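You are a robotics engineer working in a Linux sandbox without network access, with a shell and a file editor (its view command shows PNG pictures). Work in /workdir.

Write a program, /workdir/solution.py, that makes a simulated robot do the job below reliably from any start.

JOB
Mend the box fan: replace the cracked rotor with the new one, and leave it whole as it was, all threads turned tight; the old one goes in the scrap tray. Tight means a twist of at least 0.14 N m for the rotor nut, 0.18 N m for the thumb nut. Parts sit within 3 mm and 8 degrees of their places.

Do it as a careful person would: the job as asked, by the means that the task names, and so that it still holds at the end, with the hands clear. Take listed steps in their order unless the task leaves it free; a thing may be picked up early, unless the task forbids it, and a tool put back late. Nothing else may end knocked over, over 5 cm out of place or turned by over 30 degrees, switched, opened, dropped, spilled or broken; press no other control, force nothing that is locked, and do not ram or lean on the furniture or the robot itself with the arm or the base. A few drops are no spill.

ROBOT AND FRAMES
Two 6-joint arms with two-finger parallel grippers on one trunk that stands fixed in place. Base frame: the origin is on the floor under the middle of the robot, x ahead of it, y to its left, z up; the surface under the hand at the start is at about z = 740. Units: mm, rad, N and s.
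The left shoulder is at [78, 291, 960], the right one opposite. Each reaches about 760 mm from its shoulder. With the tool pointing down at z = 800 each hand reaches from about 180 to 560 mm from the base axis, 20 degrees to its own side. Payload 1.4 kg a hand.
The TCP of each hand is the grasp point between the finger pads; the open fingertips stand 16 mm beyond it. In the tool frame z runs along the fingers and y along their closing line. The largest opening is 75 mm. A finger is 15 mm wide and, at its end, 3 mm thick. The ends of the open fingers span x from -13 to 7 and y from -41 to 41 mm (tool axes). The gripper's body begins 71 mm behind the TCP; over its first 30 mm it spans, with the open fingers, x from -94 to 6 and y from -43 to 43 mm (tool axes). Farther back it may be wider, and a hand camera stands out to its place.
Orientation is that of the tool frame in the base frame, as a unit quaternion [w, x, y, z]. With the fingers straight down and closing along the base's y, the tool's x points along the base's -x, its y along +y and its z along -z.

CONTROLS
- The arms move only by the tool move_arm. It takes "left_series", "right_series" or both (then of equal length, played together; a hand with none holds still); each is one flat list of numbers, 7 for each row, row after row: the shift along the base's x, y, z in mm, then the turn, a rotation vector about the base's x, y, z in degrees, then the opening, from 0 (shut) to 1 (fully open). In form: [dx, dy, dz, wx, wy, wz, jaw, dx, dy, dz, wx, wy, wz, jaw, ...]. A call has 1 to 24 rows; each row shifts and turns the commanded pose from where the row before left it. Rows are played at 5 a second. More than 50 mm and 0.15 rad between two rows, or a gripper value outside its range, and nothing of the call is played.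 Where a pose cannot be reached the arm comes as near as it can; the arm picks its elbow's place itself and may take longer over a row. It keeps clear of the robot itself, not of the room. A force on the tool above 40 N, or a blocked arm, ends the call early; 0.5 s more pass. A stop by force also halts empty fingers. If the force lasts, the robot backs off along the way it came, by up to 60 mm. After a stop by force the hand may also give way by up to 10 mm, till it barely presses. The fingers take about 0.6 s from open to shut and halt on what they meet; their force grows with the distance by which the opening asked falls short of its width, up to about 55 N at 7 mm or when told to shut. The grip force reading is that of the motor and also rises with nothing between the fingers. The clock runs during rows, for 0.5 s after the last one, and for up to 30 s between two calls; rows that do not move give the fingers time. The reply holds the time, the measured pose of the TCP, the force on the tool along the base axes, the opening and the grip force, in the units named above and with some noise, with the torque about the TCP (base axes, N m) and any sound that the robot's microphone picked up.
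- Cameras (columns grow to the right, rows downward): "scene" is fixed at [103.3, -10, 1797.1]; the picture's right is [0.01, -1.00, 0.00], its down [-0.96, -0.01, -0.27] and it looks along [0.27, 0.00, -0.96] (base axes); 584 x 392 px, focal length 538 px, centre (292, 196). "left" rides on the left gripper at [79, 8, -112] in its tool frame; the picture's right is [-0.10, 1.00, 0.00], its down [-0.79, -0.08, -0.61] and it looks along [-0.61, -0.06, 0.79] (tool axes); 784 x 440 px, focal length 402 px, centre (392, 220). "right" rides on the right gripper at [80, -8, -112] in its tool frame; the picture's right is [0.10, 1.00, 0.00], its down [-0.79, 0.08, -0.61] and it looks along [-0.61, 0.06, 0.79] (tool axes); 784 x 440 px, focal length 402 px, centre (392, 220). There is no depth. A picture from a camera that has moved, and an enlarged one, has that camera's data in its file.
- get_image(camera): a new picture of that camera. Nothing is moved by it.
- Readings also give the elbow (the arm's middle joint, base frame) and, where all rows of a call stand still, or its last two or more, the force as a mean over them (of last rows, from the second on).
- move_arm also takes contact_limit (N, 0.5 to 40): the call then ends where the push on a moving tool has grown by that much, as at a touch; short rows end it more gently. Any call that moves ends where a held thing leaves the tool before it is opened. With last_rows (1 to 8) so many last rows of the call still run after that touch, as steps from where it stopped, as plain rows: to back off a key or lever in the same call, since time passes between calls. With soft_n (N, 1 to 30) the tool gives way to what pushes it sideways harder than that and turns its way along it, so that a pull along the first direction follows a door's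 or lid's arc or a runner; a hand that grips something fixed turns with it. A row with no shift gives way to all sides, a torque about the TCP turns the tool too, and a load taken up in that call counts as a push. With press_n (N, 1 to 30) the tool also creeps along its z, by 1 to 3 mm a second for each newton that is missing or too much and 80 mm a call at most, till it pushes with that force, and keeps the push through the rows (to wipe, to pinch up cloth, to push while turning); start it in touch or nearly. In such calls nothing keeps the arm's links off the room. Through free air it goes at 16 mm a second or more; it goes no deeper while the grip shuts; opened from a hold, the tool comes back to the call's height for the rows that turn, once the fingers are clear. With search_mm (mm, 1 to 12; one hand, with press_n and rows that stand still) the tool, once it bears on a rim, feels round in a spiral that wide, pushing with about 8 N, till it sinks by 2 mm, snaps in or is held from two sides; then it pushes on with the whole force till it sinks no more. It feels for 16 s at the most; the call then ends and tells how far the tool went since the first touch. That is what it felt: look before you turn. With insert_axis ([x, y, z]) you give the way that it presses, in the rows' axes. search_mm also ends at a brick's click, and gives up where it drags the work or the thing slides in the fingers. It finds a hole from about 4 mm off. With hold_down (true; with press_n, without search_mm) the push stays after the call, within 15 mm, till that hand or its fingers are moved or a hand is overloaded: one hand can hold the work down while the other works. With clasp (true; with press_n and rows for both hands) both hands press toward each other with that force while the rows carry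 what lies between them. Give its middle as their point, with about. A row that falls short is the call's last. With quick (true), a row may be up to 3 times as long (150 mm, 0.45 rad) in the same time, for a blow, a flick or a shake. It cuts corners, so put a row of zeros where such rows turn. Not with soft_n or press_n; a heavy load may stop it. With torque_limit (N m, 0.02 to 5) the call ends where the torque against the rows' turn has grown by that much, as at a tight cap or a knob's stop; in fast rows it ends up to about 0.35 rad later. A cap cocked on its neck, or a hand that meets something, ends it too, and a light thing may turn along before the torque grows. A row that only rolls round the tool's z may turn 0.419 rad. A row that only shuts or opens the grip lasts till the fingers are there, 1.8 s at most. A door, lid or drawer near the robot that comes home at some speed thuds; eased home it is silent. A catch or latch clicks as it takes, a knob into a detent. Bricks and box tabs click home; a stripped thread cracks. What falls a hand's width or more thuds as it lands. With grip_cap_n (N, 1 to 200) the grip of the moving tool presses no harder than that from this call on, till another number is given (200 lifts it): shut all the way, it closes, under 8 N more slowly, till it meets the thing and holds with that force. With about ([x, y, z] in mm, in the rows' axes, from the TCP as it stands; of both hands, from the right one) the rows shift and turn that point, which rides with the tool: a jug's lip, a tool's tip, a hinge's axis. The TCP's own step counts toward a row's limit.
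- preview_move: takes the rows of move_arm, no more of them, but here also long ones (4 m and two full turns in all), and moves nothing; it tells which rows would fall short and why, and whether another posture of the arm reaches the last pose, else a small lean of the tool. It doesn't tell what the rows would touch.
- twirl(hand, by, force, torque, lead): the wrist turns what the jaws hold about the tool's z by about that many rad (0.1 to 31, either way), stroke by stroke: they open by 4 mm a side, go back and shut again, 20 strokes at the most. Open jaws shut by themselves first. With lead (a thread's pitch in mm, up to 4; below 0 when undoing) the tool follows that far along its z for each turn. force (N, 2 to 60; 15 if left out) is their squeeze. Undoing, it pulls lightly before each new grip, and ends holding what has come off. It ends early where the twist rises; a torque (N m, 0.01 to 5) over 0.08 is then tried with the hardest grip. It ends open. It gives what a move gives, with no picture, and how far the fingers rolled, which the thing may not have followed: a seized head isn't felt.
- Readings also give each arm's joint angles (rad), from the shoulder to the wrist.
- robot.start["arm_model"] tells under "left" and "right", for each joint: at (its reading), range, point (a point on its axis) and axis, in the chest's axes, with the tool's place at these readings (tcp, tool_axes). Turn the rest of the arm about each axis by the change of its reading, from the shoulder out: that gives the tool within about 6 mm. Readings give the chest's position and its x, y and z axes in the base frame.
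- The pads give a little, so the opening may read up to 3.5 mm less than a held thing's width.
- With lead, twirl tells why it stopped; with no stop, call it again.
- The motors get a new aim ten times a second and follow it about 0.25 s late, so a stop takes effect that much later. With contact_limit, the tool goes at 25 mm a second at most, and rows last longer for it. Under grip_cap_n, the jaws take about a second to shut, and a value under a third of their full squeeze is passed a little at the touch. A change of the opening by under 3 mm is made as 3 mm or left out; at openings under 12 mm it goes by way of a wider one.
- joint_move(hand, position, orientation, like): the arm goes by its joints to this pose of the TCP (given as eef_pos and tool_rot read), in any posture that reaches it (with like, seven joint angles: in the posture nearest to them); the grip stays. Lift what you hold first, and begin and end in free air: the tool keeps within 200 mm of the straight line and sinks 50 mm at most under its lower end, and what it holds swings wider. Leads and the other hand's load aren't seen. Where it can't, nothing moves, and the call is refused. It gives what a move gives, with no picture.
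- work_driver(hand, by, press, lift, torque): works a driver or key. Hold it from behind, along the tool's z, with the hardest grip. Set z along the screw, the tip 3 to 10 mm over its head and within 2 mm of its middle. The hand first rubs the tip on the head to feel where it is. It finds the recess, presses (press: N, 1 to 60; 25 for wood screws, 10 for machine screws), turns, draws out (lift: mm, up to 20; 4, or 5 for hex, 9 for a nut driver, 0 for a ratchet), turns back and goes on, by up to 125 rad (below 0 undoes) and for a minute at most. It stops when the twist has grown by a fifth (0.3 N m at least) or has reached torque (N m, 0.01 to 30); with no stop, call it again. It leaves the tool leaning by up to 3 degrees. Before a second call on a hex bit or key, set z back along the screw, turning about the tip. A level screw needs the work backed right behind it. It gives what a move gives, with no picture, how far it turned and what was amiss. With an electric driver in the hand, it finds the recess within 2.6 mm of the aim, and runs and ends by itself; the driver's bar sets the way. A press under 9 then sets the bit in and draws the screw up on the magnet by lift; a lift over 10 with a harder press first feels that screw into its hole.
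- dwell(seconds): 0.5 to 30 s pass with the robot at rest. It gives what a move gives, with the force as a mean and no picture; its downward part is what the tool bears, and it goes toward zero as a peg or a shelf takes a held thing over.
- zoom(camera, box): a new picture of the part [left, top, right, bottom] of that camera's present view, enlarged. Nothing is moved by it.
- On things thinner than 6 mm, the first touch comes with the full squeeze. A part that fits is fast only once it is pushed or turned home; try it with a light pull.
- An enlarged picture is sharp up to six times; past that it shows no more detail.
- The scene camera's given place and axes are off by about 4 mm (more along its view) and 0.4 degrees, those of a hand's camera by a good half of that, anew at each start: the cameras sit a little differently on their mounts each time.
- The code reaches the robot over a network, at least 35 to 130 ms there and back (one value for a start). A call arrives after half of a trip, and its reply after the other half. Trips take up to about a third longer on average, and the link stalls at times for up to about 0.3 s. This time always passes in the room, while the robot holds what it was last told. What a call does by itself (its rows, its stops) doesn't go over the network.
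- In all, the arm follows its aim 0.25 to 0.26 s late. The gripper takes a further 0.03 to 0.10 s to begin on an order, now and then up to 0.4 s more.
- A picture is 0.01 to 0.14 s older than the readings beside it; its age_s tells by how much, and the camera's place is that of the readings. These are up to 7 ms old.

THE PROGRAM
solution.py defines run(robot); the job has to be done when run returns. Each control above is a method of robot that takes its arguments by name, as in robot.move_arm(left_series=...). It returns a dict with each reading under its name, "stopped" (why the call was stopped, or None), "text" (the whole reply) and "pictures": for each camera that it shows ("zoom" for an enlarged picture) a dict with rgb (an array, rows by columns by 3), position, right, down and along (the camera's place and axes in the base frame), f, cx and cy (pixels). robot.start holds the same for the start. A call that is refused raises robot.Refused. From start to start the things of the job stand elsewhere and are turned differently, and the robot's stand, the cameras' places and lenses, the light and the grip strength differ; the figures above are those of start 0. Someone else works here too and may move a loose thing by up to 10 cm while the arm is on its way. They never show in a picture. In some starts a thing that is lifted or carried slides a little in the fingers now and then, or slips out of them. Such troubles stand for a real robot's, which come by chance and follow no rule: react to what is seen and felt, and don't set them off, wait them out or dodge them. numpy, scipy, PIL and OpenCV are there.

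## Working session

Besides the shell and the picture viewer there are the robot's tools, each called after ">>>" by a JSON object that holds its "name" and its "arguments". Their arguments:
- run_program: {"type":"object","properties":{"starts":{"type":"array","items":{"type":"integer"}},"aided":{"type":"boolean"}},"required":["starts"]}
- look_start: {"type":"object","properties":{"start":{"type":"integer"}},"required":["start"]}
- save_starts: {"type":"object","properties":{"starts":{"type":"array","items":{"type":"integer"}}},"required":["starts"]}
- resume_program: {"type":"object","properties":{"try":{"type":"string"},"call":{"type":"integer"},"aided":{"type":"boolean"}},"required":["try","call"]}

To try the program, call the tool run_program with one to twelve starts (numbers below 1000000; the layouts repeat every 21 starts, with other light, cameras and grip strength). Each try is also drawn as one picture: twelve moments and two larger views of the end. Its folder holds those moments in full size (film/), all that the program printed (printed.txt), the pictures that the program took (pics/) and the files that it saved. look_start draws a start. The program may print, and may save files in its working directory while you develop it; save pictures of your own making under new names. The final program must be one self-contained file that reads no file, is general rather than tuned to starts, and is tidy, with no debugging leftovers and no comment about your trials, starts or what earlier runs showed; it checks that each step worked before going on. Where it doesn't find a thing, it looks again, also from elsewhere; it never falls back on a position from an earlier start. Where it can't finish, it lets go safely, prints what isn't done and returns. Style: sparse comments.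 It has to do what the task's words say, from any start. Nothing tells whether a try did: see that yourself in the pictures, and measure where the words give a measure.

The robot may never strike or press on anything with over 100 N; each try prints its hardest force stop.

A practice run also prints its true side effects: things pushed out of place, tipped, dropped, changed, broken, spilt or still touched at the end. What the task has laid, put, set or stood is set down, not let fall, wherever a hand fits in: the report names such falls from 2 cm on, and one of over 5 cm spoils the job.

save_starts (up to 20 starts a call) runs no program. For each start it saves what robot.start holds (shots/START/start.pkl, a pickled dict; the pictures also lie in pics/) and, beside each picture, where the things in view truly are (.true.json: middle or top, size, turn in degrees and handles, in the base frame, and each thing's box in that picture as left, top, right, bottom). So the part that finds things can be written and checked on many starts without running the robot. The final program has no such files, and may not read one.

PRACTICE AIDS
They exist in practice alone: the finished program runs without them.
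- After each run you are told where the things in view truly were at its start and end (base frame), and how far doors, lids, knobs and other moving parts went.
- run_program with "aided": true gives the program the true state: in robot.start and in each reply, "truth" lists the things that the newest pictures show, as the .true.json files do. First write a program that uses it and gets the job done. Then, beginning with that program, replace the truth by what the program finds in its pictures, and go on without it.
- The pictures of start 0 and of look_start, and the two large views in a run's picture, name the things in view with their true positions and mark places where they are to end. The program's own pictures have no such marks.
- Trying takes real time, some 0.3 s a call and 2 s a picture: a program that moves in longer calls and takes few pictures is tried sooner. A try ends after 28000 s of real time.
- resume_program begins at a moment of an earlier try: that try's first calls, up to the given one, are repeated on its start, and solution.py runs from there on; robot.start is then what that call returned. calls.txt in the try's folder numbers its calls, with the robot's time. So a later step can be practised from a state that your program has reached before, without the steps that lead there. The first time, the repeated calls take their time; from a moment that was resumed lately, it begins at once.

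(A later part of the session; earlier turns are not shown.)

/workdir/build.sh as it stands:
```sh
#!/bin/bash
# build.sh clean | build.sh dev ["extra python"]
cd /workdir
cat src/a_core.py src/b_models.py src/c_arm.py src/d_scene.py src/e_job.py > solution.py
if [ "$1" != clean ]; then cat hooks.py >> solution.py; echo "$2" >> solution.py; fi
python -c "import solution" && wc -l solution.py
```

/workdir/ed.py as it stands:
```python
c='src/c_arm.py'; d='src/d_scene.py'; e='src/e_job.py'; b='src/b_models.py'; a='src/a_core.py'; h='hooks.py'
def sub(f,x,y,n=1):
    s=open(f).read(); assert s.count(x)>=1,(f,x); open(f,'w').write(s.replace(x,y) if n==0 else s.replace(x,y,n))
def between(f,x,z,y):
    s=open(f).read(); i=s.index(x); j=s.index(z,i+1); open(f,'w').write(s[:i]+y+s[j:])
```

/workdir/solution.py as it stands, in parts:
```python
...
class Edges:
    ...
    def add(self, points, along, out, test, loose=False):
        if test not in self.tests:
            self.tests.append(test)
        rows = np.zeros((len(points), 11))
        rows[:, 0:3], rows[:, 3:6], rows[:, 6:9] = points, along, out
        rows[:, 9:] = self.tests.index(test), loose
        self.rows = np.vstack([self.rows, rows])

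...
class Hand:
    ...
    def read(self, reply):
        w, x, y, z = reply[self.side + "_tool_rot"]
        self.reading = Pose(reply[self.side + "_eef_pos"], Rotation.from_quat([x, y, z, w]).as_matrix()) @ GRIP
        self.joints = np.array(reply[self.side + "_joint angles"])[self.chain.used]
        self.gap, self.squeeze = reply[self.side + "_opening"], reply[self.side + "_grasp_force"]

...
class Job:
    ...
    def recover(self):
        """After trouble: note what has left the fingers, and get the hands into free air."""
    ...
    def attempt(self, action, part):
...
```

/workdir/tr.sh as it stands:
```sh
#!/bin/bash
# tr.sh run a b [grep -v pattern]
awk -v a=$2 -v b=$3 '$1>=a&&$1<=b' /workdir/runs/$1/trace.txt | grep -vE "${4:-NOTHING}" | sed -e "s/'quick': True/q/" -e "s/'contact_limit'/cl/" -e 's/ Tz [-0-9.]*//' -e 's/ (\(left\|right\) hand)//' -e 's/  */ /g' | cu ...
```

```bash
cd /workdir && python - <<'EOF'
from ed import *
between(e,'    def attempt(self, action, part):','    def withdraw','''    def attempt(self, action, part):
        """Repeat a step until it has worked; no error may keep the robot from letting go safely."""
        for count in range(10):
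            try:
                if count:
                    self.recover()
                action(part)
                return True
            except Exception as trouble:
                print("Trouble:", trouble)
        return False

''')
EOF
./build.sh clean && awk 'length>120' solution.py | wc -l; grep -n "open(\|import \|truth\|pickle\|#" solution.py | grep -v "# ---"; python -m pyflakes solution.py 2>&1 | head; python - <<'EOF'
import ast,re,collections
src=open('/workdir/solution.py').read(); t=ast.parse(src)
names=set()
for n in ast.walk(t):
    if isinstance(n,(ast.FunctionDef,ast.ClassDef)): names.add(n.name)
    if isinstance(n,ast.Name) and isinstance(n.ctx,ast.Store): names.add(n.id)
    if isinstance(n,ast.Attribute) and isinstance(n.ctx,ast.Store): names.add(n.attr)
print([x for x in names if len(re.findall(r'\b'+x+r'\b',src))<2])
EOF
grep -n "self.robot\|scene.robot" solution.py
```

```text
1746 solution.py
0
5:import copy
6:import functools
7:import itertools
8:import re
10:import cv2
11:import numpy as np
12:from scipy.spatial.transform import Rotation
17:GLARE_HUE = np.array([1.0, 1.2, 1.16])  # what is overexposed passes for both green and pale
python3.13: No module named pyflakes
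['__add__', '__call__', '__matmul__']
772:        self.robot, self.side, self.mirror = robot, side, 1 if side == "left" else -1
871:            reply = self.robot.move_arm(**options)
961:        self.read(self.robot.dwell(seconds=0.5))
962:        view = View(self.robot.get_image(camera=self.side)["pictures"][self.side], self.camera, self.gain)
988:        self.robot, self.hands = robot, hands
1167:        picture = self.robot.get_image(camera="scene")["pictures"]["scene"]
```

```bash
cd /workdir && cp solution.py /tmp/clean.py && printf 'def run(robot):\n    print(robot.Refused.__mro__)\n' > solution.py
```

```text
(no output)
```

>>> {"name": "run_program", "arguments": {"starts": [0], "aided": true}}

```text
start 0: the program ran to its end; ended at 0 s after 0 calls; force stops 0; side effects: none; picture: runs/037_start0/film.png
truly, at the start (base frame, mm): new rotor middle [364.0, 324.0, 751.0], turned -42.0 degrees; wire guard middle [358.0, 10.0, 807.0], turned -90.0 degrees; rotor nut middle [358.0, 10.0, 792.0], turned -90.0 degrees; thumb nut middle [301.0, 67.0, 813.0], turned -90.0 degrees; thumb nut middle [415.0, 67.0, 813.0], turned -90.0 degrees; thumb nut middle [301.0, -47.0, 813.0], turned -90.0 degrees; thumb nut middle [415.0, -47.0, 813.0], turned -90.0 degrees; cracked rotor middle [358.0, 10.0, 773.0], turned -90.0 degrees; scrap tray top [418.0, -290.0, 744.0], turned -90.0 degrees; box fan case middle [358.0, 10.0, 781.0], turned -90.0 degrees; scrap tray middle [418.0, -290.0, 757.0], turned -90.0 degrees; box fan leaflet middle [663.0, 91.0, 873.0], turned -76.0 degrees
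truly, at the end (base frame, mm): new rotor middle [364.0, 324.0, 751.0], turned -42.0 degrees; wire guard middle [358.0, 10.0, 807.0], turned -90.0 degrees; rotor nut middle [358.0, 10.0, 792.0], turned -90.0 degrees; thumb nut middle [301.0, 67.0, 813.0], turned -90.0 degrees; thumb nut middle [415.0, 67.0, 813.0], turned -90.0 degrees; thumb nut middle [301.0, -47.0, 813.0], turned -90.0 degrees; thumb nut middle [415.0, -47.0, 813.0], turned -90.0 degrees; cracked rotor middle [358.0, 10.0, 773.0], turned -90.0 degrees; scrap tray top [418.0, -290.0, 744.0], turned -90.0 degrees; box fan case middle [358.0, 10.0, 781.0], turned -90.0 degrees; scrap tray middle [418.0, -290.0, 757.0], turned -90.0 degrees; box fan leaflet middle [663.0, 91.0, 873.0], turned -76.0 degrees
(<class '__main__.Refused'>, <class 'Exception'>, <class 'BaseException'>, <class 'object'>)
```

```bash
cd /workdir && ./build.sh clean && cmp solution.py /tmp/clean.py && echo same
```

```text
1746 solution.py
same
```

>>> {"name": "run_program", "arguments": {"starts": [300,301,302,303,304,305,306,307,308,309,310,311], "aided": false}}

```text
start 300: the program ran to its end; ended at 1411 s after 877 calls; force stops 0; side effects: none; picture: runs/038_start300/film.png
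truly, at the start (base frame, mm): new rotor middle [302.0, 187.0, 751.0], turned 84.0 degrees; wire guard middle [358.0, -40.0, 807.0], turned -90.0 degrees; rotor nut middle [358.0, -40.0, 792.0], turned -90.0 degrees; thumb nut middle [301.0, 17.0, 813.0], turned -90.0 degrees; thumb nut middle [415.0, 17.0, 813.0], turned -90.0 degrees; thumb nut middle [301.0, -97.0, 813.0], turned -90.0 degrees; thumb nut middle [415.0, -97.0, 813.0], turned -90.0 degrees; cracked rotor middle [358.0, -40.0, 773.0], turned -90.0 degrees; scrap tray top [418.0, -340.0, 744.0], turned -90.0 degrees; box fan case middle [358.0, -40.0, 781.0], turned -90.0 degrees; scrap tray middle [418.0, -340.0, 757.0], turned -90.0 degrees; box fan leaflet middle [623.0, 3.0, 873.0], turned -92.0 degrees
truly, at the end (base frame, mm): new rotor middle [357.0, -41.0, 773.0], turned 59.0 degrees; wire guard middle [358.0, -42.0, 807.0], turned -90.0 degrees; rotor nut middle [358.0, -41.0, 792.0], turned -77.0 degrees; thumb nut middle [300.0, 16.0, 813.0], turned -107.0 degrees; thumb nut middle [414.0, 17.0, 813.0], turned -103.0 degrees; thumb nut middle [301.0, -98.0, 813.0], turned -108.0 degrees; thumb nut middle [415.0, -97.0, 813.0], turned -110.0 degrees; cracked rotor middle [419.0, -340.0, 755.0], turned -152.0 degrees; scrap tray top [418.0, -340.0, 744.0], turned -90.0 degrees; scrap tray middle [418.0, -340.0, 757.0], turned -90.0 degrees; box fan case middle [358.0, -41.0, 781.0], turned -90.0 degrees
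The fan is mended.

start 301: the program ran to its end; ended at 1522 s after 923 calls; force stops 0; side effects: none; picture: runs/038_start301/film.png
truly, at the start (base frame, mm): new rotor middle [327.0, 175.0, 751.0], turned 84.0 degrees; wire guard middle [458.0, 10.0, 807.0], turned -90.0 degrees; rotor nut middle [458.0, 10.0, 792.0], turned -90.0 degrees; thumb nut middle [401.0, 67.0, 813.0], turned -90.0 degrees; thumb nut middle [515.0, 67.0, 813.0], turned -90.0 degrees; thumb nut middle [401.0, -47.0, 813.0], turned -90.0 degrees; thumb nut middle [515.0, -47.0, 813.0], turned -90.0 degrees; cracked rotor middle [458.0, 10.0, 773.0], turned -90.0 degrees; scrap tray top [518.0, -290.0, 744.0], turned -90.0 degrees; box fan case middle [458.0, 10.0, 781.0], turned -90.0 degrees; scrap tray middle [518.0, -290.0, 757.0], turned -90.0 degrees
truly, at the end (base frame, mm): new rotor middle [458.0, 9.0, 773.0], turned 77.0 degrees; wire guard middle [458.0, 10.0, 807.0], turned -90.0 degrees; rotor nut middle [457.0, 9.0, 792.0], turned 109.0 degrees; thumb nut middle [400.0, 66.0, 813.0], turned -113.0 degrees; thumb nut middle [514.0, 66.0, 813.0], turned -111.0 degrees; thumb nut middle [401.0, -48.0, 813.0], turned -109.0 degrees; thumb nut middle [515.0, -48.0, 813.0], turned 132.0 degrees; cracked rotor middle [519.0, -291.0, 755.0], turned -127.0 degrees; scrap tray top [518.0, -290.0, 744.0], turned -90.0 degrees; scrap tray middle [518.0, -290.0, 757.0], turned -90.0 degrees; box fan case middle [457.0, 9.0, 781.0], turned -90.0 degrees
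The fan is mended.

start 302: the program ran to its end; ended at 1898 s after 1278 calls; force stops 0; side effects: none; picture: runs/038_start302/film.png
truly, at the start (base frame, mm): new rotor middle [370.0, 128.0, 751.0], turned -102.0 degrees; wire guard middle [358.0, -90.0, 807.0], turned -90.0 degrees; rotor nut middle [358.0, -90.0, 792.0], turned -90.0 degrees; thumb nut middle [301.0, -33.0, 813.0], turned -90.0 degrees; thumb nut middle [415.0, -33.0, 813.0], turned -90.0 degrees; thumb nut middle [301.0, -147.0, 813.0], turned -90.0 degrees; thumb nut middle [415.0, -147.0, 813.0], turned -90.0 degrees; cracked rotor middle [358.0, -90.0, 773.0], turned -90.0 degrees; scrap tray top [418.0, -390.0, 744.0], turned -90.0 degrees; box fan case middle [358.0, -90.0, 781.0], turned -90.0 degrees; scrap tray middle [418.0, -390.0, 757.0], turned -90.0 degrees; box fan leaflet middle [629.0, 19.0, 873.0], turned -86.0 degrees
truly, at the end (base frame, mm): new rotor middle [359.0, -91.0, 773.0], turned -124.0 degrees; wire guard middle [359.0, -91.0, 807.0], turned -90.0 degrees; rotor nut middle [359.0, -91.0, 792.0], turned -118.0 degrees; thumb nut middle [311.0, 46.0, 750.0], turned -41.0 degrees; thumb nut middle [415.0, -34.0, 813.0], turned -119.0 degrees; thumb nut middle [249.0, -301.0, 750.0], turned -121.0 degrees; thumb nut middle [446.0, -226.0, 750.0], turned -161.0 degrees; cracked rotor middle [418.0, -390.0, 755.0], turned -136.0 degrees; scrap tray top [418.0, -390.0, 744.0], turned -90.0 degrees; scrap tray middle [418.0, -390.0, 757.0], turned -90.0 degrees; box fan case middle [359.0, -91.0, 781.0], turned -90.0 degrees
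Trouble: the third thumb nut is not where it was
Trouble: the third thumb nut is nowhere to be seen
Trouble: the third thumb nut is nowhere to be seen
Trouble: the third thumb nut is nowhere to be seen
Trouble: the third thumb nut is nowhere to be seen
Trouble: the third thumb nut is nowhere to be seen
Trouble: the third thumb nut is nowhere to be seen
Trouble: the third thumb nut is nowhere to be seen
Trouble: the third thumb nut is nowhere to be seen
Trouble: the third thumb nut is nowhere to be seen
Not done: fit the third thumb nut; fit the second thumb nut; fit the fourth thumb nut

start 303: the program ran to its end; ended at 1407 s after 884 calls; force stops 0; side effects: none; picture: runs/038_start303/film.png
truly, at the start (base frame, mm): new rotor middle [394.0, 146.0, 751.0], turned 110.0 degrees; wire guard middle [358.0, -40.0, 807.0], turned -90.0 degrees; rotor nut middle [358.0, -40.0, 792.0], turned -90.0 degrees; thumb nut middle [301.0, 17.0, 813.0], turned -90.0 degrees; thumb nut middle [415.0, 17.0, 813.0], turned -90.0 degrees; thumb nut middle [301.0, -97.0, 813.0], turned -90.0 degrees; thumb nut middle [415.0, -97.0, 813.0], turned -90.0 degrees; cracked rotor middle [358.0, -40.0, 773.0], turned -90.0 degrees; scrap tray top [418.0, -340.0, 744.0], turned -90.0 degrees; box fan case middle [358.0, -40.0, 781.0], turned -90.0 degrees; scrap tray middle [418.0, -340.0, 757.0], turned -90.0 degrees; box fan leaflet middle [675.0, -164.0, 873.0], turned -96.0 degrees
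truly, at the end (base frame, mm): new rotor middle [357.0, -40.0, 773.0], turned 77.0 degrees; wire guard middle [358.0, -40.0, 807.0], turned -90.0 degrees; rotor nut middle [357.0, -41.0, 792.0], turned -94.0 degrees; thumb nut middle [300.0, 16.0, 813.0], turned -122.0 degrees; thumb nut middle [414.0, 16.0, 813.0], turned -106.0 degrees; thumb nut middle [300.0, -98.0, 813.0], turned -99.0 degrees; thumb nut middle [414.0, -98.0, 813.0], turned -106.0 degrees; cracked rotor middle [420.0, -338.0, 755.0], turned -136.0 degrees; scrap tray top [418.0, -340.0, 744.0], turned -90.0 degrees; scrap tray middle [418.0, -340.0, 757.0], turned -90.0 degrees; box fan case middle [357.0, -41.0, 781.0], turned -90.0 degrees; box fan leaflet middle [675.0, -164.0, 873.0], turned -96.0 degrees
Trouble: the new rotor is not where it was
The fan is mended.

start 304: the program ran to its end; ended at 1417 s after 818 calls; force stops 0; side effects: none; picture: runs/038_start304/film.png
truly, at the start (base frame, mm): new rotor middle [425.0, 189.0, 751.0], turned 64.0 degrees; wire guard middle [358.0, 10.0, 807.0], turned -90.0 degrees; rotor nut middle [358.0, 10.0, 792.0], turned -90.0 degrees; thumb nut middle [301.0, 67.0, 813.0], turned -90.0 degrees; thumb nut middle [415.0, 67.0, 813.0], turned -90.0 degrees; thumb nut middle [301.0, -47.0, 813.0], turned -90.0 degrees; thumb nut middle [415.0, -47.0, 813.0], turned -90.0 degrees; cracked rotor middle [358.0, 10.0, 773.0], turned -90.0 degrees; scrap tray top [418.0, -290.0, 744.0], turned -90.0 degrees; box fan case middle [358.0, 10.0, 781.0], turned -90.0 degrees; scrap tray middle [418.0, -290.0, 757.0], turned -90.0 degrees; box fan leaflet middle [674.0, -60.0, 873.0], turned -97.0 degrees
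truly, at the end (base frame, mm): new rotor middle [357.0, 9.0, 773.0], turned 37.0 degrees; wire guard middle [358.0, 9.0, 807.0], turned -90.0 degrees; rotor nut middle [358.0, 9.0, 792.0], turned -76.0 degrees; thumb nut middle [300.0, 66.0, 813.0], turned -110.0 degrees; thumb nut middle [414.0, 67.0, 813.0], turned -102.0 degrees; thumb nut middle [301.0, -48.0, 813.0], turned -108.0 degrees; thumb nut middle [415.0, -47.0, 813.0], turned -108.0 degrees; cracked rotor middle [421.0, -290.0, 755.0], turned -132.0 degrees; scrap tray top [418.0, -290.0, 744.0], turned -90.0 degrees; scrap tray middle [418.0, -290.0, 757.0], turned -90.0 degrees; box fan case middle [358.0, 9.0, 781.0], turned -90.0 degrees
The fan is mended.

start 305: the program ran to its end; ended at 1532 s after 943 calls; force stops 0; side effects: none; picture: runs/038_start305/film.png
truly, at the start (base frame, mm): new rotor middle [610.0, 287.0, 751.0], turned -78.0 degrees; wire guard middle [458.0, 10.0, 807.0], turned -90.0 degrees; rotor nut middle [458.0, 10.0, 792.0], turned -90.0 degrees; thumb nut middle [401.0, 67.0, 813.0], turned -90.0 degrees; thumb nut middle [515.0, 67.0, 813.0], turned -90.0 degrees; thumb nut middle [401.0, -47.0, 813.0], turned -90.0 degrees; thumb nut middle [515.0, -47.0, 813.0], turned -90.0 degrees; cracked rotor middle [458.0, 10.0, 773.0], turned -90.0 degrees; scrap tray top [518.0, -290.0, 744.0], turned -90.0 degrees; box fan case middle [458.0, 10.0, 781.0], turned -90.0 degrees; scrap tray middle [518.0, -290.0, 757.0], turned -90.0 degrees
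truly, at the end (base frame, mm): new rotor middle [458.0, 10.0, 773.0], turned -104.0 degrees; wire guard middle [457.0, 10.0, 807.0], turned -89.0 degrees; rotor nut middle [458.0, 10.0, 792.0], turned -126.0 degrees; thumb nut middle [400.0, 66.0, 813.0], turned -106.0 degrees; thumb nut middle [514.0, 67.0, 813.0], turned 55.0 degrees; thumb nut middle [402.0, -48.0, 813.0], turned -109.0 degrees; thumb nut middle [515.0, -47.0, 813.0], turned 93.0 degrees; cracked rotor middle [518.0, -290.0, 755.0], turned -125.0 degrees; scrap tray top [518.0, -290.0, 744.0], turned -90.0 degrees; scrap tray middle [518.0, -290.0, 757.0], turned -90.0 degrees; box fan case middle [458.0, 10.0, 781.0], turned -89.0 degrees
Trouble: the first thumb nut is not where it was
The fan is mended.

start 306: the program ran to its end; ended at 1450 s after 920 calls; force stops 0; side effects: none; picture: runs/038_start306/film.png
truly, at the start (base frame, mm): new rotor middle [367.0, 334.0, 751.0], turned 116.0 degrees; wire guard middle [358.0, 110.0, 807.0], turned -90.0 degrees; rotor nut middle [358.0, 110.0, 792.0], turned -90.0 degrees; thumb nut middle [301.0, 167.0, 813.0], turned -90.0 degrees; thumb nut middle [415.0, 167.0, 813.0], turned -90.0 degrees; thumb nut middle [301.0, 53.0, 813.0], turned -90.0 degrees; thumb nut middle [415.0, 53.0, 813.0], turned -90.0 degrees; cracked rotor middle [358.0, 110.0, 773.0], turned -90.0 degrees; scrap tray top [418.0, -190.0, 744.0], turned -90.0 degrees; box fan case middle [358.0, 110.0, 781.0], turned -90.0 degrees; scrap tray middle [418.0, -190.0, 757.0], turned -90.0 degrees; box fan leaflet middle [662.0, 3.0, 873.0], turned -89.0 degrees
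truly, at the end (base frame, mm): new rotor middle [358.0, 110.0, 773.0], turned 80.0 degrees; wire guard middle [357.0, 110.0, 807.0], turned -89.0 degrees; rotor nut middle [357.0, 110.0, 792.0], turned -79.0 degrees; thumb nut middle [300.0, 167.0, 813.0], turned -113.0 degrees; thumb nut middle [414.0, 167.0, 813.0], turned -109.0 degrees; thumb nut middle [300.0, 53.0, 813.0], turned -164.0 degrees; thumb nut middle [414.0, 53.0, 813.0], turned -90.0 degrees; cracked rotor middle [418.0, -191.0, 755.0], turned -124.0 degrees; scrap tray top [418.0, -190.0, 744.0], turned -90.0 degrees; scrap tray middle [418.0, -190.0, 757.0], turned -90.0 degrees; box fan case middle [357.0, 110.0, 781.0], turned -90.0 degrees
Trouble: the guard is not where it was
The fan is mended.

start 307: the program ran to its end; ended at 1455 s after 831 calls; force stops 0; side effects: none; picture: runs/038_start307/film.png
truly, at the start (base frame, mm): new rotor middle [364.0, 128.0, 751.0], turned 141.0 degrees; wire guard middle [358.0, -40.0, 807.0], turned -90.0 degrees; rotor nut middle [358.0, -40.0, 792.0], turned -90.0 degrees; thumb nut middle [301.0, 17.0, 813.0], turned -90.0 degrees; thumb nut middle [415.0, 17.0, 813.0], turned -90.0 degrees; thumb nut middle [301.0, -97.0, 813.0], turned -90.0 degrees; thumb nut middle [415.0, -97.0, 813.0], turned -90.0 degrees; cracked rotor middle [358.0, -40.0, 773.0], turned -90.0 degrees; scrap tray top [418.0, -340.0, 744.0], turned -90.0 degrees; box fan case middle [358.0, -40.0, 781.0], turned -90.0 degrees; box fan leaflet middle [584.0, 11.0, 873.0], turned -86.0 degrees; scrap tray middle [418.0, -340.0, 757.0], turned -90.0 degrees
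truly, at the end (base frame, mm): new rotor middle [358.0, -40.0, 773.0], turned 123.0 degrees; wire guard middle [358.0, -40.0, 807.0], turned -89.0 degrees; rotor nut middle [358.0, -40.0, 792.0], turned -78.0 degrees; thumb nut middle [300.0, 16.0, 813.0], turned -111.0 degrees; thumb nut middle [414.0, 17.0, 813.0], turned -114.0 degrees; thumb nut middle [301.0, -98.0, 813.0], turned -110.0 degrees; thumb nut middle [415.0, -97.0, 813.0], turned -112.0 degrees; cracked rotor middle [418.0, -340.0, 755.0], turned -136.0 degrees; scrap tray top [418.0, -340.0, 744.0], turned -90.0 degrees; scrap tray middle [418.0, -340.0, 757.0], turned -90.0 degrees; box fan case middle [358.0, -40.0, 781.0], turned -90.0 degrees
Trouble: the new rotor is not where it was
The fan is mended.

start 308: the program ran to its end; ended at 1441 s after 861 calls; force stops 0; side effects: none; picture: runs/038_start308/film.png
truly, at the start (base frame, mm): new rotor middle [323.0, 263.0, 751.0], turned -16.0 degrees; wire guard middle [408.0, 60.0, 807.0], turned -90.0 degrees; rotor nut middle [408.0, 60.0, 792.0], turned -90.0 degrees; thumb nut middle [351.0, 117.0, 813.0], turned -90.0 degrees; thumb nut middle [465.0, 117.0, 813.0], turned -90.0 degrees; thumb nut middle [351.0, 3.0, 813.0], turned -90.0 degrees; thumb nut middle [465.0, 3.0, 813.0], turned -90.0 degrees; cracked rotor middle [408.0, 60.0, 773.0], turned -90.0 degrees; scrap tray top [468.0, -240.0, 744.0], turned -90.0 degrees; box fan case middle [408.0, 60.0, 781.0], turned -90.0 degrees; scrap tray middle [468.0, -240.0, 757.0], turned -90.0 degrees
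truly, at the end (base frame, mm): new rotor middle [407.0, 60.0, 773.0], turned -44.0 degrees; wire guard middle [408.0, 61.0, 807.0], turned -90.0 degrees; rotor nut middle [408.0, 60.0, 792.0], turned -83.0 degrees; thumb nut middle [351.0, 117.0, 813.0], turned -107.0 degrees; thumb nut middle [465.0, 116.0, 813.0], turned -114.0 degrees; thumb nut middle [350.0, 3.0, 813.0], turned -179.0 degrees; thumb nut middle [464.0, 2.0, 813.0], turned 97.0 degrees; cracked rotor middle [469.0, -241.0, 755.0], turned -125.0 degrees; scrap tray top [468.0, -240.0, 744.0], turned -90.0 degrees; scrap tray middle [468.0, -240.0, 757.0], turned -90.0 degrees; box fan case middle [408.0, 60.0, 781.0], turned -90.0 degrees
The fan is mended.

start 309: the program ran to its end; ended at 1547 s after 924 calls; force stops 0; side effects: none; picture: runs/038_start309/film.png
truly, at the start (base frame, mm): new rotor middle [523.0, 147.0, 751.0], turned -35.0 degrees; wire guard middle [458.0, -40.0, 807.0], turned -90.0 degrees; rotor nut middle [458.0, -40.0, 792.0], turned -90.0 degrees; thumb nut middle [401.0, 17.0, 813.0], turned -90.0 degrees; thumb nut middle [515.0, 17.0, 813.0], turned -90.0 degrees; thumb nut middle [401.0, -97.0, 813.0], turned -90.0 degrees; thumb nut middle [515.0, -97.0, 813.0], turned -90.0 degrees; cracked rotor middle [458.0, -40.0, 773.0], turned -90.0 degrees; scrap tray top [518.0, -340.0, 744.0], turned -90.0 degrees; box fan case middle [458.0, -40.0, 781.0], turned -90.0 degrees; scrap tray middle [518.0, -340.0, 757.0], turned -90.0 degrees
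truly, at the end (base frame, mm): new rotor middle [458.0, -41.0, 773.0], turned -43.0 degrees; wire guard middle [457.0, -41.0, 807.0], turned -90.0 degrees; rotor nut middle [458.0, -40.0, 792.0], turned -79.0 degrees; thumb nut middle [400.0, 16.0, 813.0], turned -109.0 degrees; thumb nut middle [514.0, 17.0, 813.0], turned -153.0 degrees; thumb nut middle [401.0, -98.0, 813.0], turned -106.0 degrees; thumb nut middle [515.0, -97.0, 813.0], turned 135.0 degrees; cracked rotor middle [518.0, -339.0, 755.0], turned -128.0 degrees; scrap tray top [518.0, -340.0, 744.0], turned -90.0 degrees; scrap tray middle [518.0, -340.0, 757.0], turned -90.0 degrees; box fan case middle [458.0, -40.0, 781.0], turned -90.0 degrees
The fan is mended.

start 310: the program ran to its end; ended at 578 s after 379 calls; force stops 0; side effects: none; picture: runs/038_start310/film.png
truly, at the start (base frame, mm): new rotor middle [350.0, 169.0, 751.0], turned -150.0 degrees; wire guard middle [358.0, -40.0, 807.0], turned -90.0 degrees; rotor nut middle [358.0, -40.0, 792.0], turned -90.0 degrees; thumb nut middle [301.0, 17.0, 813.0], turned -90.0 degrees; thumb nut middle [415.0, 17.0, 813.0], turned -90.0 degrees; thumb nut middle [301.0, -97.0, 813.0], turned -90.0 degrees; thumb nut middle [415.0, -97.0, 813.0], turned -90.0 degrees; cracked rotor middle [358.0, -40.0, 773.0], turned -90.0 degrees; scrap tray top [418.0, -340.0, 744.0], turned -90.0 degrees; box fan case middle [358.0, -40.0, 781.0], turned -90.0 degrees; scrap tray middle [418.0, -340.0, 757.0], turned -90.0 degrees; box fan leaflet middle [646.0, 35.0, 873.0], turned -90.0 degrees
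truly, at the end (base frame, mm): new rotor middle [350.0, 169.0, 751.0], turned -150.0 degrees; wire guard middle [358.0, -40.0, 807.0], turned -89.0 degrees; rotor nut middle [358.0, -40.0, 792.0], turned -89.0 degrees; thumb nut middle [329.0, 282.0, 750.0], turned -31.0 degrees; thumb nut middle [422.0, 95.0, 750.0], turned 4.0 degrees; thumb nut middle [302.0, -98.0, 819.0], turned 55.0 degrees; thumb nut middle [416.0, -96.0, 813.0], turned -89.0 degrees; cracked rotor middle [358.0, -40.0, 773.0], turned -90.0 degrees; scrap tray top [418.0, -340.0, 744.0], turned -90.0 degrees; scrap tray middle [418.0, -340.0, 757.0], turned -90.0 degrees; box fan case middle [358.0, -40.0, 781.0], turned -89.0 degrees
Trouble: stopped in row 5 (right hand): the held thing left the tool; the commanded pose is now the measured one
Trouble: stopped in row 5 (right hand): the held thing left the tool; the commanded pose is now the measured one
Trouble: stopped in row 5 (right hand): the held thing left the tool; the commanded pose is now the measured one
Trouble: stopped in row 6 (right hand): the held thing left the tool; the commanded pose is now the measured one
Trouble: stopped in row 5 (right hand): the held thing left the tool; the commanded pose is now the measured one
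Trouble: stopped in row 5 (right hand): the held thing left the tool; the commanded pose is now the measured one
Trouble: stopped in row 5 (right hand): the held thing left the tool; the commanded pose is now the measured one
Trouble: stopped in row 5 (right hand): the held thing left the tool; the commanded pose is now the measured one
Trouble: stopped in row 5 (right hand): the held thing left the tool; the commanded pose is now the measured one
Trouble: stopped in row 5 (right hand): the held thing left the tool; the commanded pose is now the measured one
Not done: take off the third thumb nut; take off the fourth thumb nut; take off the guard; take off the rotor nut; lay the cracked rotor in the scrap tray; fit the new rotor; fit the rotor nut; fit the guard; fit the first thumb nut; fit the third thumb nut; fit the second thumb nut; fit the fourth thumb nut

start 311: the program ran to its end; ended at 1434 s after 901 calls; force stops 0; side effects: none; picture: runs/038_start311/film.png
truly, at the start (base frame, mm): new rotor middle [503.0, 279.0, 751.0], turned 80.0 degrees; wire guard middle [408.0, 110.0, 807.0], turned -90.0 degrees; rotor nut middle [408.0, 110.0, 792.0], turned -90.0 degrees; thumb nut middle [351.0, 167.0, 813.0], turned -90.0 degrees; thumb nut middle [465.0, 167.0, 813.0], turned -90.0 degrees; thumb nut middle [351.0, 53.0, 813.0], turned -90.0 degrees; thumb nut middle [465.0, 53.0, 813.0], turned -90.0 degrees; cracked rotor middle [408.0, 110.0, 773.0], turned -90.0 degrees; scrap tray top [468.0, -190.0, 744.0], turned -90.0 degrees; box fan case middle [408.0, 110.0, 781.0], turned -90.0 degrees; scrap tray middle [468.0, -190.0, 757.0], turned -90.0 degrees; box fan leaflet middle [710.0, 83.0, 873.0], turned -92.0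 degrees
truly, at the end (base frame, mm): new rotor middle [408.0, 110.0, 773.0], turned 53.0 degrees; wire guard middle [408.0, 111.0, 807.0], turned -90.0 degrees; rotor nut middle [408.0, 110.0, 792.0], turned -78.0 degrees; thumb nut middle [351.0, 167.0, 813.0], turned -108.0 degrees; thumb nut middle [465.0, 167.0, 813.0], turned -119.0 degrees; thumb nut middle [350.0, 53.0, 813.0], turned 173.0 degrees; thumb nut middle [464.0, 53.0, 813.0], turned -129.0 degrees; cracked rotor middle [467.0, -191.0, 755.0], turned -122.0 degrees; scrap tray top [468.0, -190.0, 744.0], turned -90.0 degrees; box fan case middle [408.0, 110.0, 781.0], turned -90.0 degrees; scrap tray middle [468.0, -190.0, 757.0], turned -90.0 degrees
Trouble: the first thumb nut is not where it was
The fan is mended.
```

```bash
cd /workdir; ls runs/038_start310 runs/038_start310/pics | head -20; sed -n 150,260p runs/038_start310/calls.txt | cut -c1-230
```

```text
runs/038_start310:
calls.txt
film
film.png
pics
printed.txt
solution.py

runs/038_start310/pics:
000_left.json
000_left.png
000_right.json
000_right.png
000_scene.json
000_scene.png
002_left.json
002_left.png
004_right.json
004_right.png
006_left.json
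150 273.9 s move_arm
151 276.6 s move_arm
152 277.7 s dwell
153 277.8 s get_image
154 278.7 s move_arm
155 280.4 s move_arm
156 281.5 s dwell
157 281.7 s get_image
158 284.6 s move_arm
159 285.8 s dwell
160 285.9 s get_image
161 287.0 s move_arm
162 287.9 s move_arm
163 289.3 s move_arm
164 290.5 s dwell
165 290.6 s get_image
166 296.4 s move_arm
167 302.1 s move_arm
168 308.2 s move_arm
169 309.3 s dwell
170 309.4 s get_image
171 315.2 s move_arm
172 320.9 s move_arm
173 326.7 s move_arm
174 327.8 s dwell
175 327.9 s get_image
176 333.6 s move_arm
177 339.3 s move_arm
178 344.9 s move_arm
179 346.0 s dwell
180 346.1 s get_image
181 351.8 s move_arm
182 357.7 s move_arm
183 359.9 s move_arm
184 360.9 s move_arm
185 362.2 s move_arm
186 363.0 s move_arm
187 364.2 s move_arm
188 365.1 s move_arm
189 366.4 s move_arm
190 367.9 s move_arm
191 369.0 s dwell
192 369.1 s get_image
193 370.1 s move_arm
194 371.8 s move_arm
195 372.9 s dwell
196 373.0 s get_image
197 375.8 s move_arm
198 376.9 s dwell
199 377.1 s get_image
200 378.1 s move_arm
201 378.9 s move_arm
202 379.7 s move_arm
203 380.6 s move_arm
204 382.2 s move_arm
205 383.3 s dwell
206 383.5 s get_image
207 385.3 s move_arm
208 386.1 s move_arm
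209 387.3 s move_arm
210 388.2 s move_arm
211 389.4 s move_arm
212 390.3 s move_arm
213 391.9 s move_arm
214 393.5 s move_arm
215 394.6 s dwell
216 394.7 s get_image
217 395.6 s move_arm
218 397.4 s move_arm
219 398.6 s dwell
220 398.7 s get_image
221 401.5 s move_arm
222 402.6 s dwell
223 402.8 s get_image
224 403.7 s move_arm
225 405.2 s move_arm
226 406.3 s dwell
227 406.5 s get_image
228 409.1 s move_arm
229 409.9 s move_arm
230 411.2 s move_arm
231 412.0 s move_arm
232 413.3 s move_arm
233 414.1 s move_arm
234 415.7 s move_arm
235 417.2 s move_arm
236 418.4 s dwell
237 418.5 s get_image
238 419.4 s move_arm
239 421.2 s move_arm
240 422.3 s dwell
241 422.4 s get_image
242 425.4 s move_arm
243 426.5 s dwell
244 426.6 s get_image
245 427.6 s move_arm
246 429.0 s move_arm
247 430.2 s dwell
248 430.3 s get_image
249 432.9 s move_arm
250 433.8 s move_arm
251 434.8 s move_arm
252 435.6 s move_arm
253 436.9 s move_arm
254 437.7 s move_arm
255 439.7 s move_arm
256 441.0 s move_arm
257 442.1 s dwell
258 442.3 s get_image
259 443.2 s move_arm
260 444.9 s move_arm
```

View /workdir/runs/038_start310/film.png

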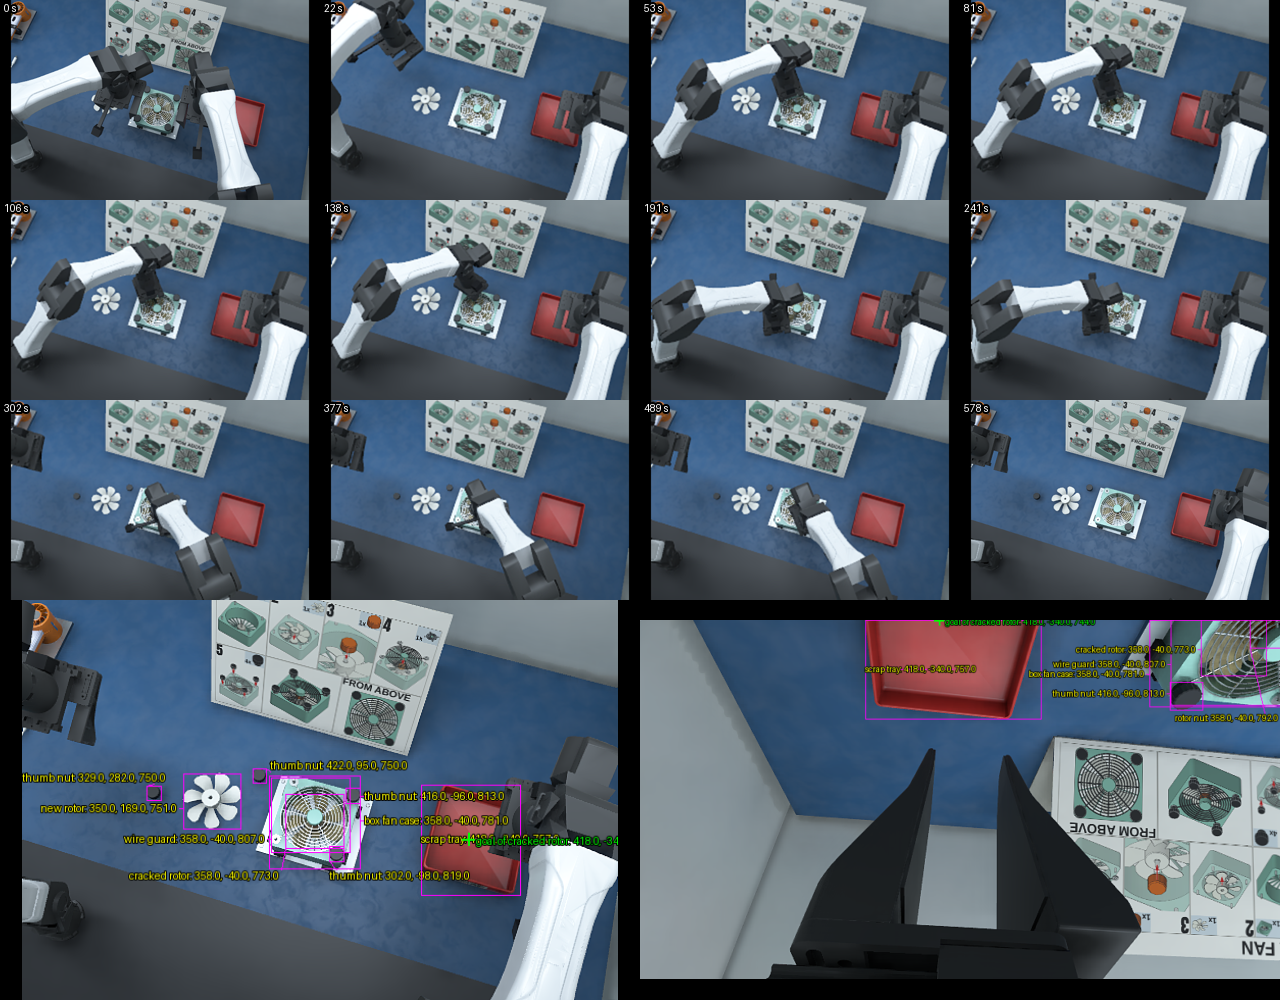

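```bash
cd /workdir && ./build.sh dev; grep -n "left the tool" runs/0[23]*/trace.txt | grep "  mv" | cut -c1-230; n=$(grep "left the tool" runs/034_start133/trace.txt | head -1 | awk '{print $1}'); W=200 ./tr.sh 034_start133 $((n-12)) $((n+6))
```

```text
1911 solution.py
runs/034_start133/trace.txt:858: 789 1218.8    mv r 23 [ 0.3 -0.3  0.1 -0.  -0.  -0.1] jaw 35 {'quick': True} F [-2.2 -2.2 -0.4] Tz 0.09 gap 18.2 0.1 ['stopped in row 7 (right hand): the held thing left the tool; the commanded pos
runs/034_start142/trace.txt:893: 814 1349.1    mv l 6 [ -32.5 -266.7    3.1   -0.1   -0.   -45.7] jaw 20 {'quick': False} F [-2.4  1.3 -0.3] Tz -0.01 gap 19.5 0.1 ['heard: thud', 'stopped in row 1 (left hand): the held thing left 
runs/036_start230/trace.txt:224: 205  402.4    mv r 4 [-75.8   1.8 -54.2  -0.9   0.1  -8. ] jaw 20 {'quick': False} F [-3.  -1.2  0.1] Tz -0.03 gap 19.3 0.0 ['stopped in row 4 (right hand): the held thing left the tool; the comman
 777 1203.8 look r at [-57.3 -56.6 121.3] yaw 37 True 192/211 innov [-0.2 0.7 -0. ] [-0. -0. 0.1]
 778 1204.8 mv r 1 [ 0.4 -0.4 -18.7 -0. 0. -0.1] jaw 35 {q} F [0. 0.7 1.5] gap 34.9 0.0 
 779 1206.4 mv r 5 [ 4.7 -2.3 0.8 3. 0.6 105.6] jaw 35 {q} F [-5.7 -4.3 -0.1] gap 34.9 0.0 
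 781 1207.5 look r at [-55.9 -56.7 104.6] yaw -217 True 96/105 innov [ 1.6 -0.7 0.3] [-0.1 -0.2 -0.2]
 782 1210.5 mv r 10 [ -3.1 6.2 -0.4 -7.1 -1.3 -211.6] jaw 35 {q} F [-6. -4.8 0.2] gap 34.9 0.1 
 784 1211.5 look r at [-56. -57.4 104.8] yaw -69 True 101/110 innov [ 0.4 -1. 0.2] [ 0. -0.1 -0.4]
 785 1212.5 mv r 1 [-0.7 0.6 -1.3 -0. -0.1 0.3] jaw 35 F [ 1.7 -0.3 0.4] gap 34.9 0.0 
 786 1214.1 mv r 5 [ 0.2 0.1 -20.1 0. -0. 0. ] jaw 35 {cl: 14.0} F [-0.2 -0.1 1.5] gap 34.9 0.0 
 788 1215.2 look r at [-57.5 -57.2 83.9] yaw -69 True 86/105 86/105 85/105 innov [-0.3 0.4 -0.1] [0. 0. 0.1]
 788 1215.2 gauge 6.25 count 6.00 50/70 true (array([-58., -57., 79.]), -75.0, 0)
 789 1218.8 mv r 23 [ 0.3 -0.3 0.1 -0. -0. -0.1] jaw 35 {q} F [-2.2 -2.2 -0.4] gap 18.2 0.1 ['stopped in row 7: the held thing left the tool; the commanded pose is now the measured one']
 789 1218.8 !! TROUBLE stopped in row 7: the held thing left the tool; the commanded pose is now the measured one
 789 1218.8 >> recover
 790 1219.6 mv l 1 [0. 0. 0. 0. 0. 0.] jaw 45 F [-0.1 -0.4 -0.9] gap 45.1 0.1 
 791 1220.8 mv l 2 [ 0. -0.2 0. 0.1 -0.1 -0. ] jaw 55 F [0.4 0.1 0.3] gap 55.0 0.1 
 792 1221.6 mv r 1 [0. 0. 0. 0. 0. 0.] jaw 20 F [-1.6 -1.7 0.2] gap 18.2 0.0 
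 793 1222.7 mv r 2 [-1.5 -1.1 -0.5 -0.2 0.3 0. ] jaw 28 F [ 1.8 1.2 -0.1] gap 28.2 0.1 
 794 1223.5 mv r 1 [-1.7 -0.9 35.7 -0.2 0.2 0.1] jaw 28 F [-3.1 -1.5 -1.4] gap 28.2 0.0 
 794 1223.5 >> put_on third thumb nut
 794 1223.5 >> tighten third thumb nut
 795 1225.5 mv l 1 [-0.2 0.2 0.2 -0.1 0.2 -0.1] jaw 55 {q} F [ 0. 0.5 -1. ] gap 55.0 0.1 
```

>>> {"name": "run_program", "arguments": {"starts": [302,310], "aided": true}}

```text
start 302: the program ran to its end; ended at 1353 s after 838 calls; force stops 0; side effects: none; picture: runs/039_start302/film.png
truly, at the start (base frame, mm): new rotor middle [370.0, 128.0, 751.0], turned -102.0 degrees; wire guard middle [358.0, -90.0, 807.0], turned -90.0 degrees; rotor nut middle [358.0, -90.0, 792.0], turned -90.0 degrees; thumb nut middle [301.0, -33.0, 813.0], turned -90.0 degrees; thumb nut middle [415.0, -33.0, 813.0], turned -90.0 degrees; thumb nut middle [301.0, -147.0, 813.0], turned -90.0 degrees; thumb nut middle [415.0, -147.0, 813.0], turned -90.0 degrees; cracked rotor middle [358.0, -90.0, 773.0], turned -90.0 degrees; scrap tray top [418.0, -390.0, 744.0], turned -90.0 degrees; box fan case middle [358.0, -90.0, 781.0], turned -90.0 degrees; scrap tray middle [418.0, -390.0, 757.0], turned -90.0 degrees; box fan leaflet middle [629.0, 19.0, 873.0], turned -86.0 degrees
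truly, at the end (base frame, mm): new rotor middle [357.0, -91.0, 773.0], turned -122.0 degrees; wire guard middle [358.0, -90.0, 807.0], turned -90.0 degrees; rotor nut middle [357.0, -91.0, 792.0], turned -98.0 degrees; thumb nut middle [300.0, -34.0, 813.0], turned -57.0 degrees; thumb nut middle [414.0, -33.0, 813.0], turned -109.0 degrees; thumb nut middle [301.0, -148.0, 813.0], turned -101.0 degrees; thumb nut middle [415.0, -147.0, 813.0], turned -100.0 degrees; cracked rotor middle [417.0, -391.0, 755.0], turned -136.0 degrees; scrap tray top [418.0, -390.0, 744.0], turned -90.0 degrees; scrap tray middle [418.0, -390.0, 757.0], turned -90.0 degrees; box fan case middle [357.0, -91.0, 781.0], turned -90.0 degrees
The fan is mended.
calls 838 t 1352.7 real 1362

start 310: the program ran to its end; ended at 856 s after 534 calls; force stops 0; side effects: none; picture: runs/039_start310/film.png
truly, at the start (base frame, mm): new rotor middle [350.0, 169.0, 751.0], turned -150.0 degrees; wire guard middle [358.0, -40.0, 807.0], turned -90.0 degrees; rotor nut middle [358.0, -40.0, 792.0], turned -90.0 degrees; thumb nut middle [301.0, 17.0, 813.0], turned -90.0 degrees; thumb nut middle [415.0, 17.0, 813.0], turned -90.0 degrees; thumb nut middle [301.0, -97.0, 813.0], turned -90.0 degrees; thumb nut middle [415.0, -97.0, 813.0], turned -90.0 degrees; cracked rotor middle [358.0, -40.0, 773.0], turned -90.0 degrees; scrap tray top [418.0, -340.0, 744.0], turned -90.0 degrees; box fan case middle [358.0, -40.0, 781.0], turned -90.0 degrees; scrap tray middle [418.0, -340.0, 757.0], turned -90.0 degrees; box fan leaflet middle [646.0, 35.0, 873.0], turned -90.0 degrees
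truly, at the end (base frame, mm): new rotor middle [350.0, 169.0, 751.0], turned -150.0 degrees; wire guard middle [398.0, 394.0, 747.0], turned -28.0 degrees; rotor nut middle [455.0, -169.0, 747.0], turned -116.0 degrees; thumb nut middle [331.0, 279.0, 750.0], turned -41.0 degrees; thumb nut middle [422.0, 97.0, 750.0], turned 2.0 degrees; thumb nut middle [332.0, -189.0, 750.0], turned -101.0 degrees; thumb nut middle [406.0, -181.0, 751.0], turned -162.0 degrees; cracked rotor middle [356.0, -224.0, 780.0], turned -104.0 degrees; scrap tray top [418.0, -340.0, 744.0], turned -90.0 degrees; scrap tray middle [418.0, -340.0, 757.0], turned -90.0 degrees; box fan case middle [357.0, -40.0, 781.0], turned -90.0 degrees
  [call 368, t 676, step 7] Trouble: the fingers missed the cracked rotor
  [call 387, t 694, step 7] Trouble: stopped in row 2 (right hand): the held thing left the tool; the commanded pose is now the measured one
  [call 416, t 725, step 7] Trouble: stopped in row 6 (right hand): the held thing left the tool; the commanded pose is now the measured one
  [call 432, t 740, step 7] Trouble: the cracked rotor is not where it was
  [call 448, t 758, step 7] Trouble: the cracked rotor is not where it was
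  [call 464, t 775, step 7] Trouble: the cracked rotor is not where it was
  [call 480, t 794, step 7] Trouble: the cracked rotor is not where it was
  [call 496, t 813, step 7] Trouble: the cracked rotor is not where it was
  [call 512, t 831, step 7] Trouble: the cracked rotor is not where it was
  [call 528, t 849, step 7] Trouble: the cracked rotor is not where it was
Not done: lay the cracked rotor in the scrap tray; fit the new rotor; fit the rotor nut; fit the guard; fit the first thumb nut; fit the third thumb nut; fit the second thumb nut; fit the fourth thumb nut
calls 534 t 856.4 real 793
```

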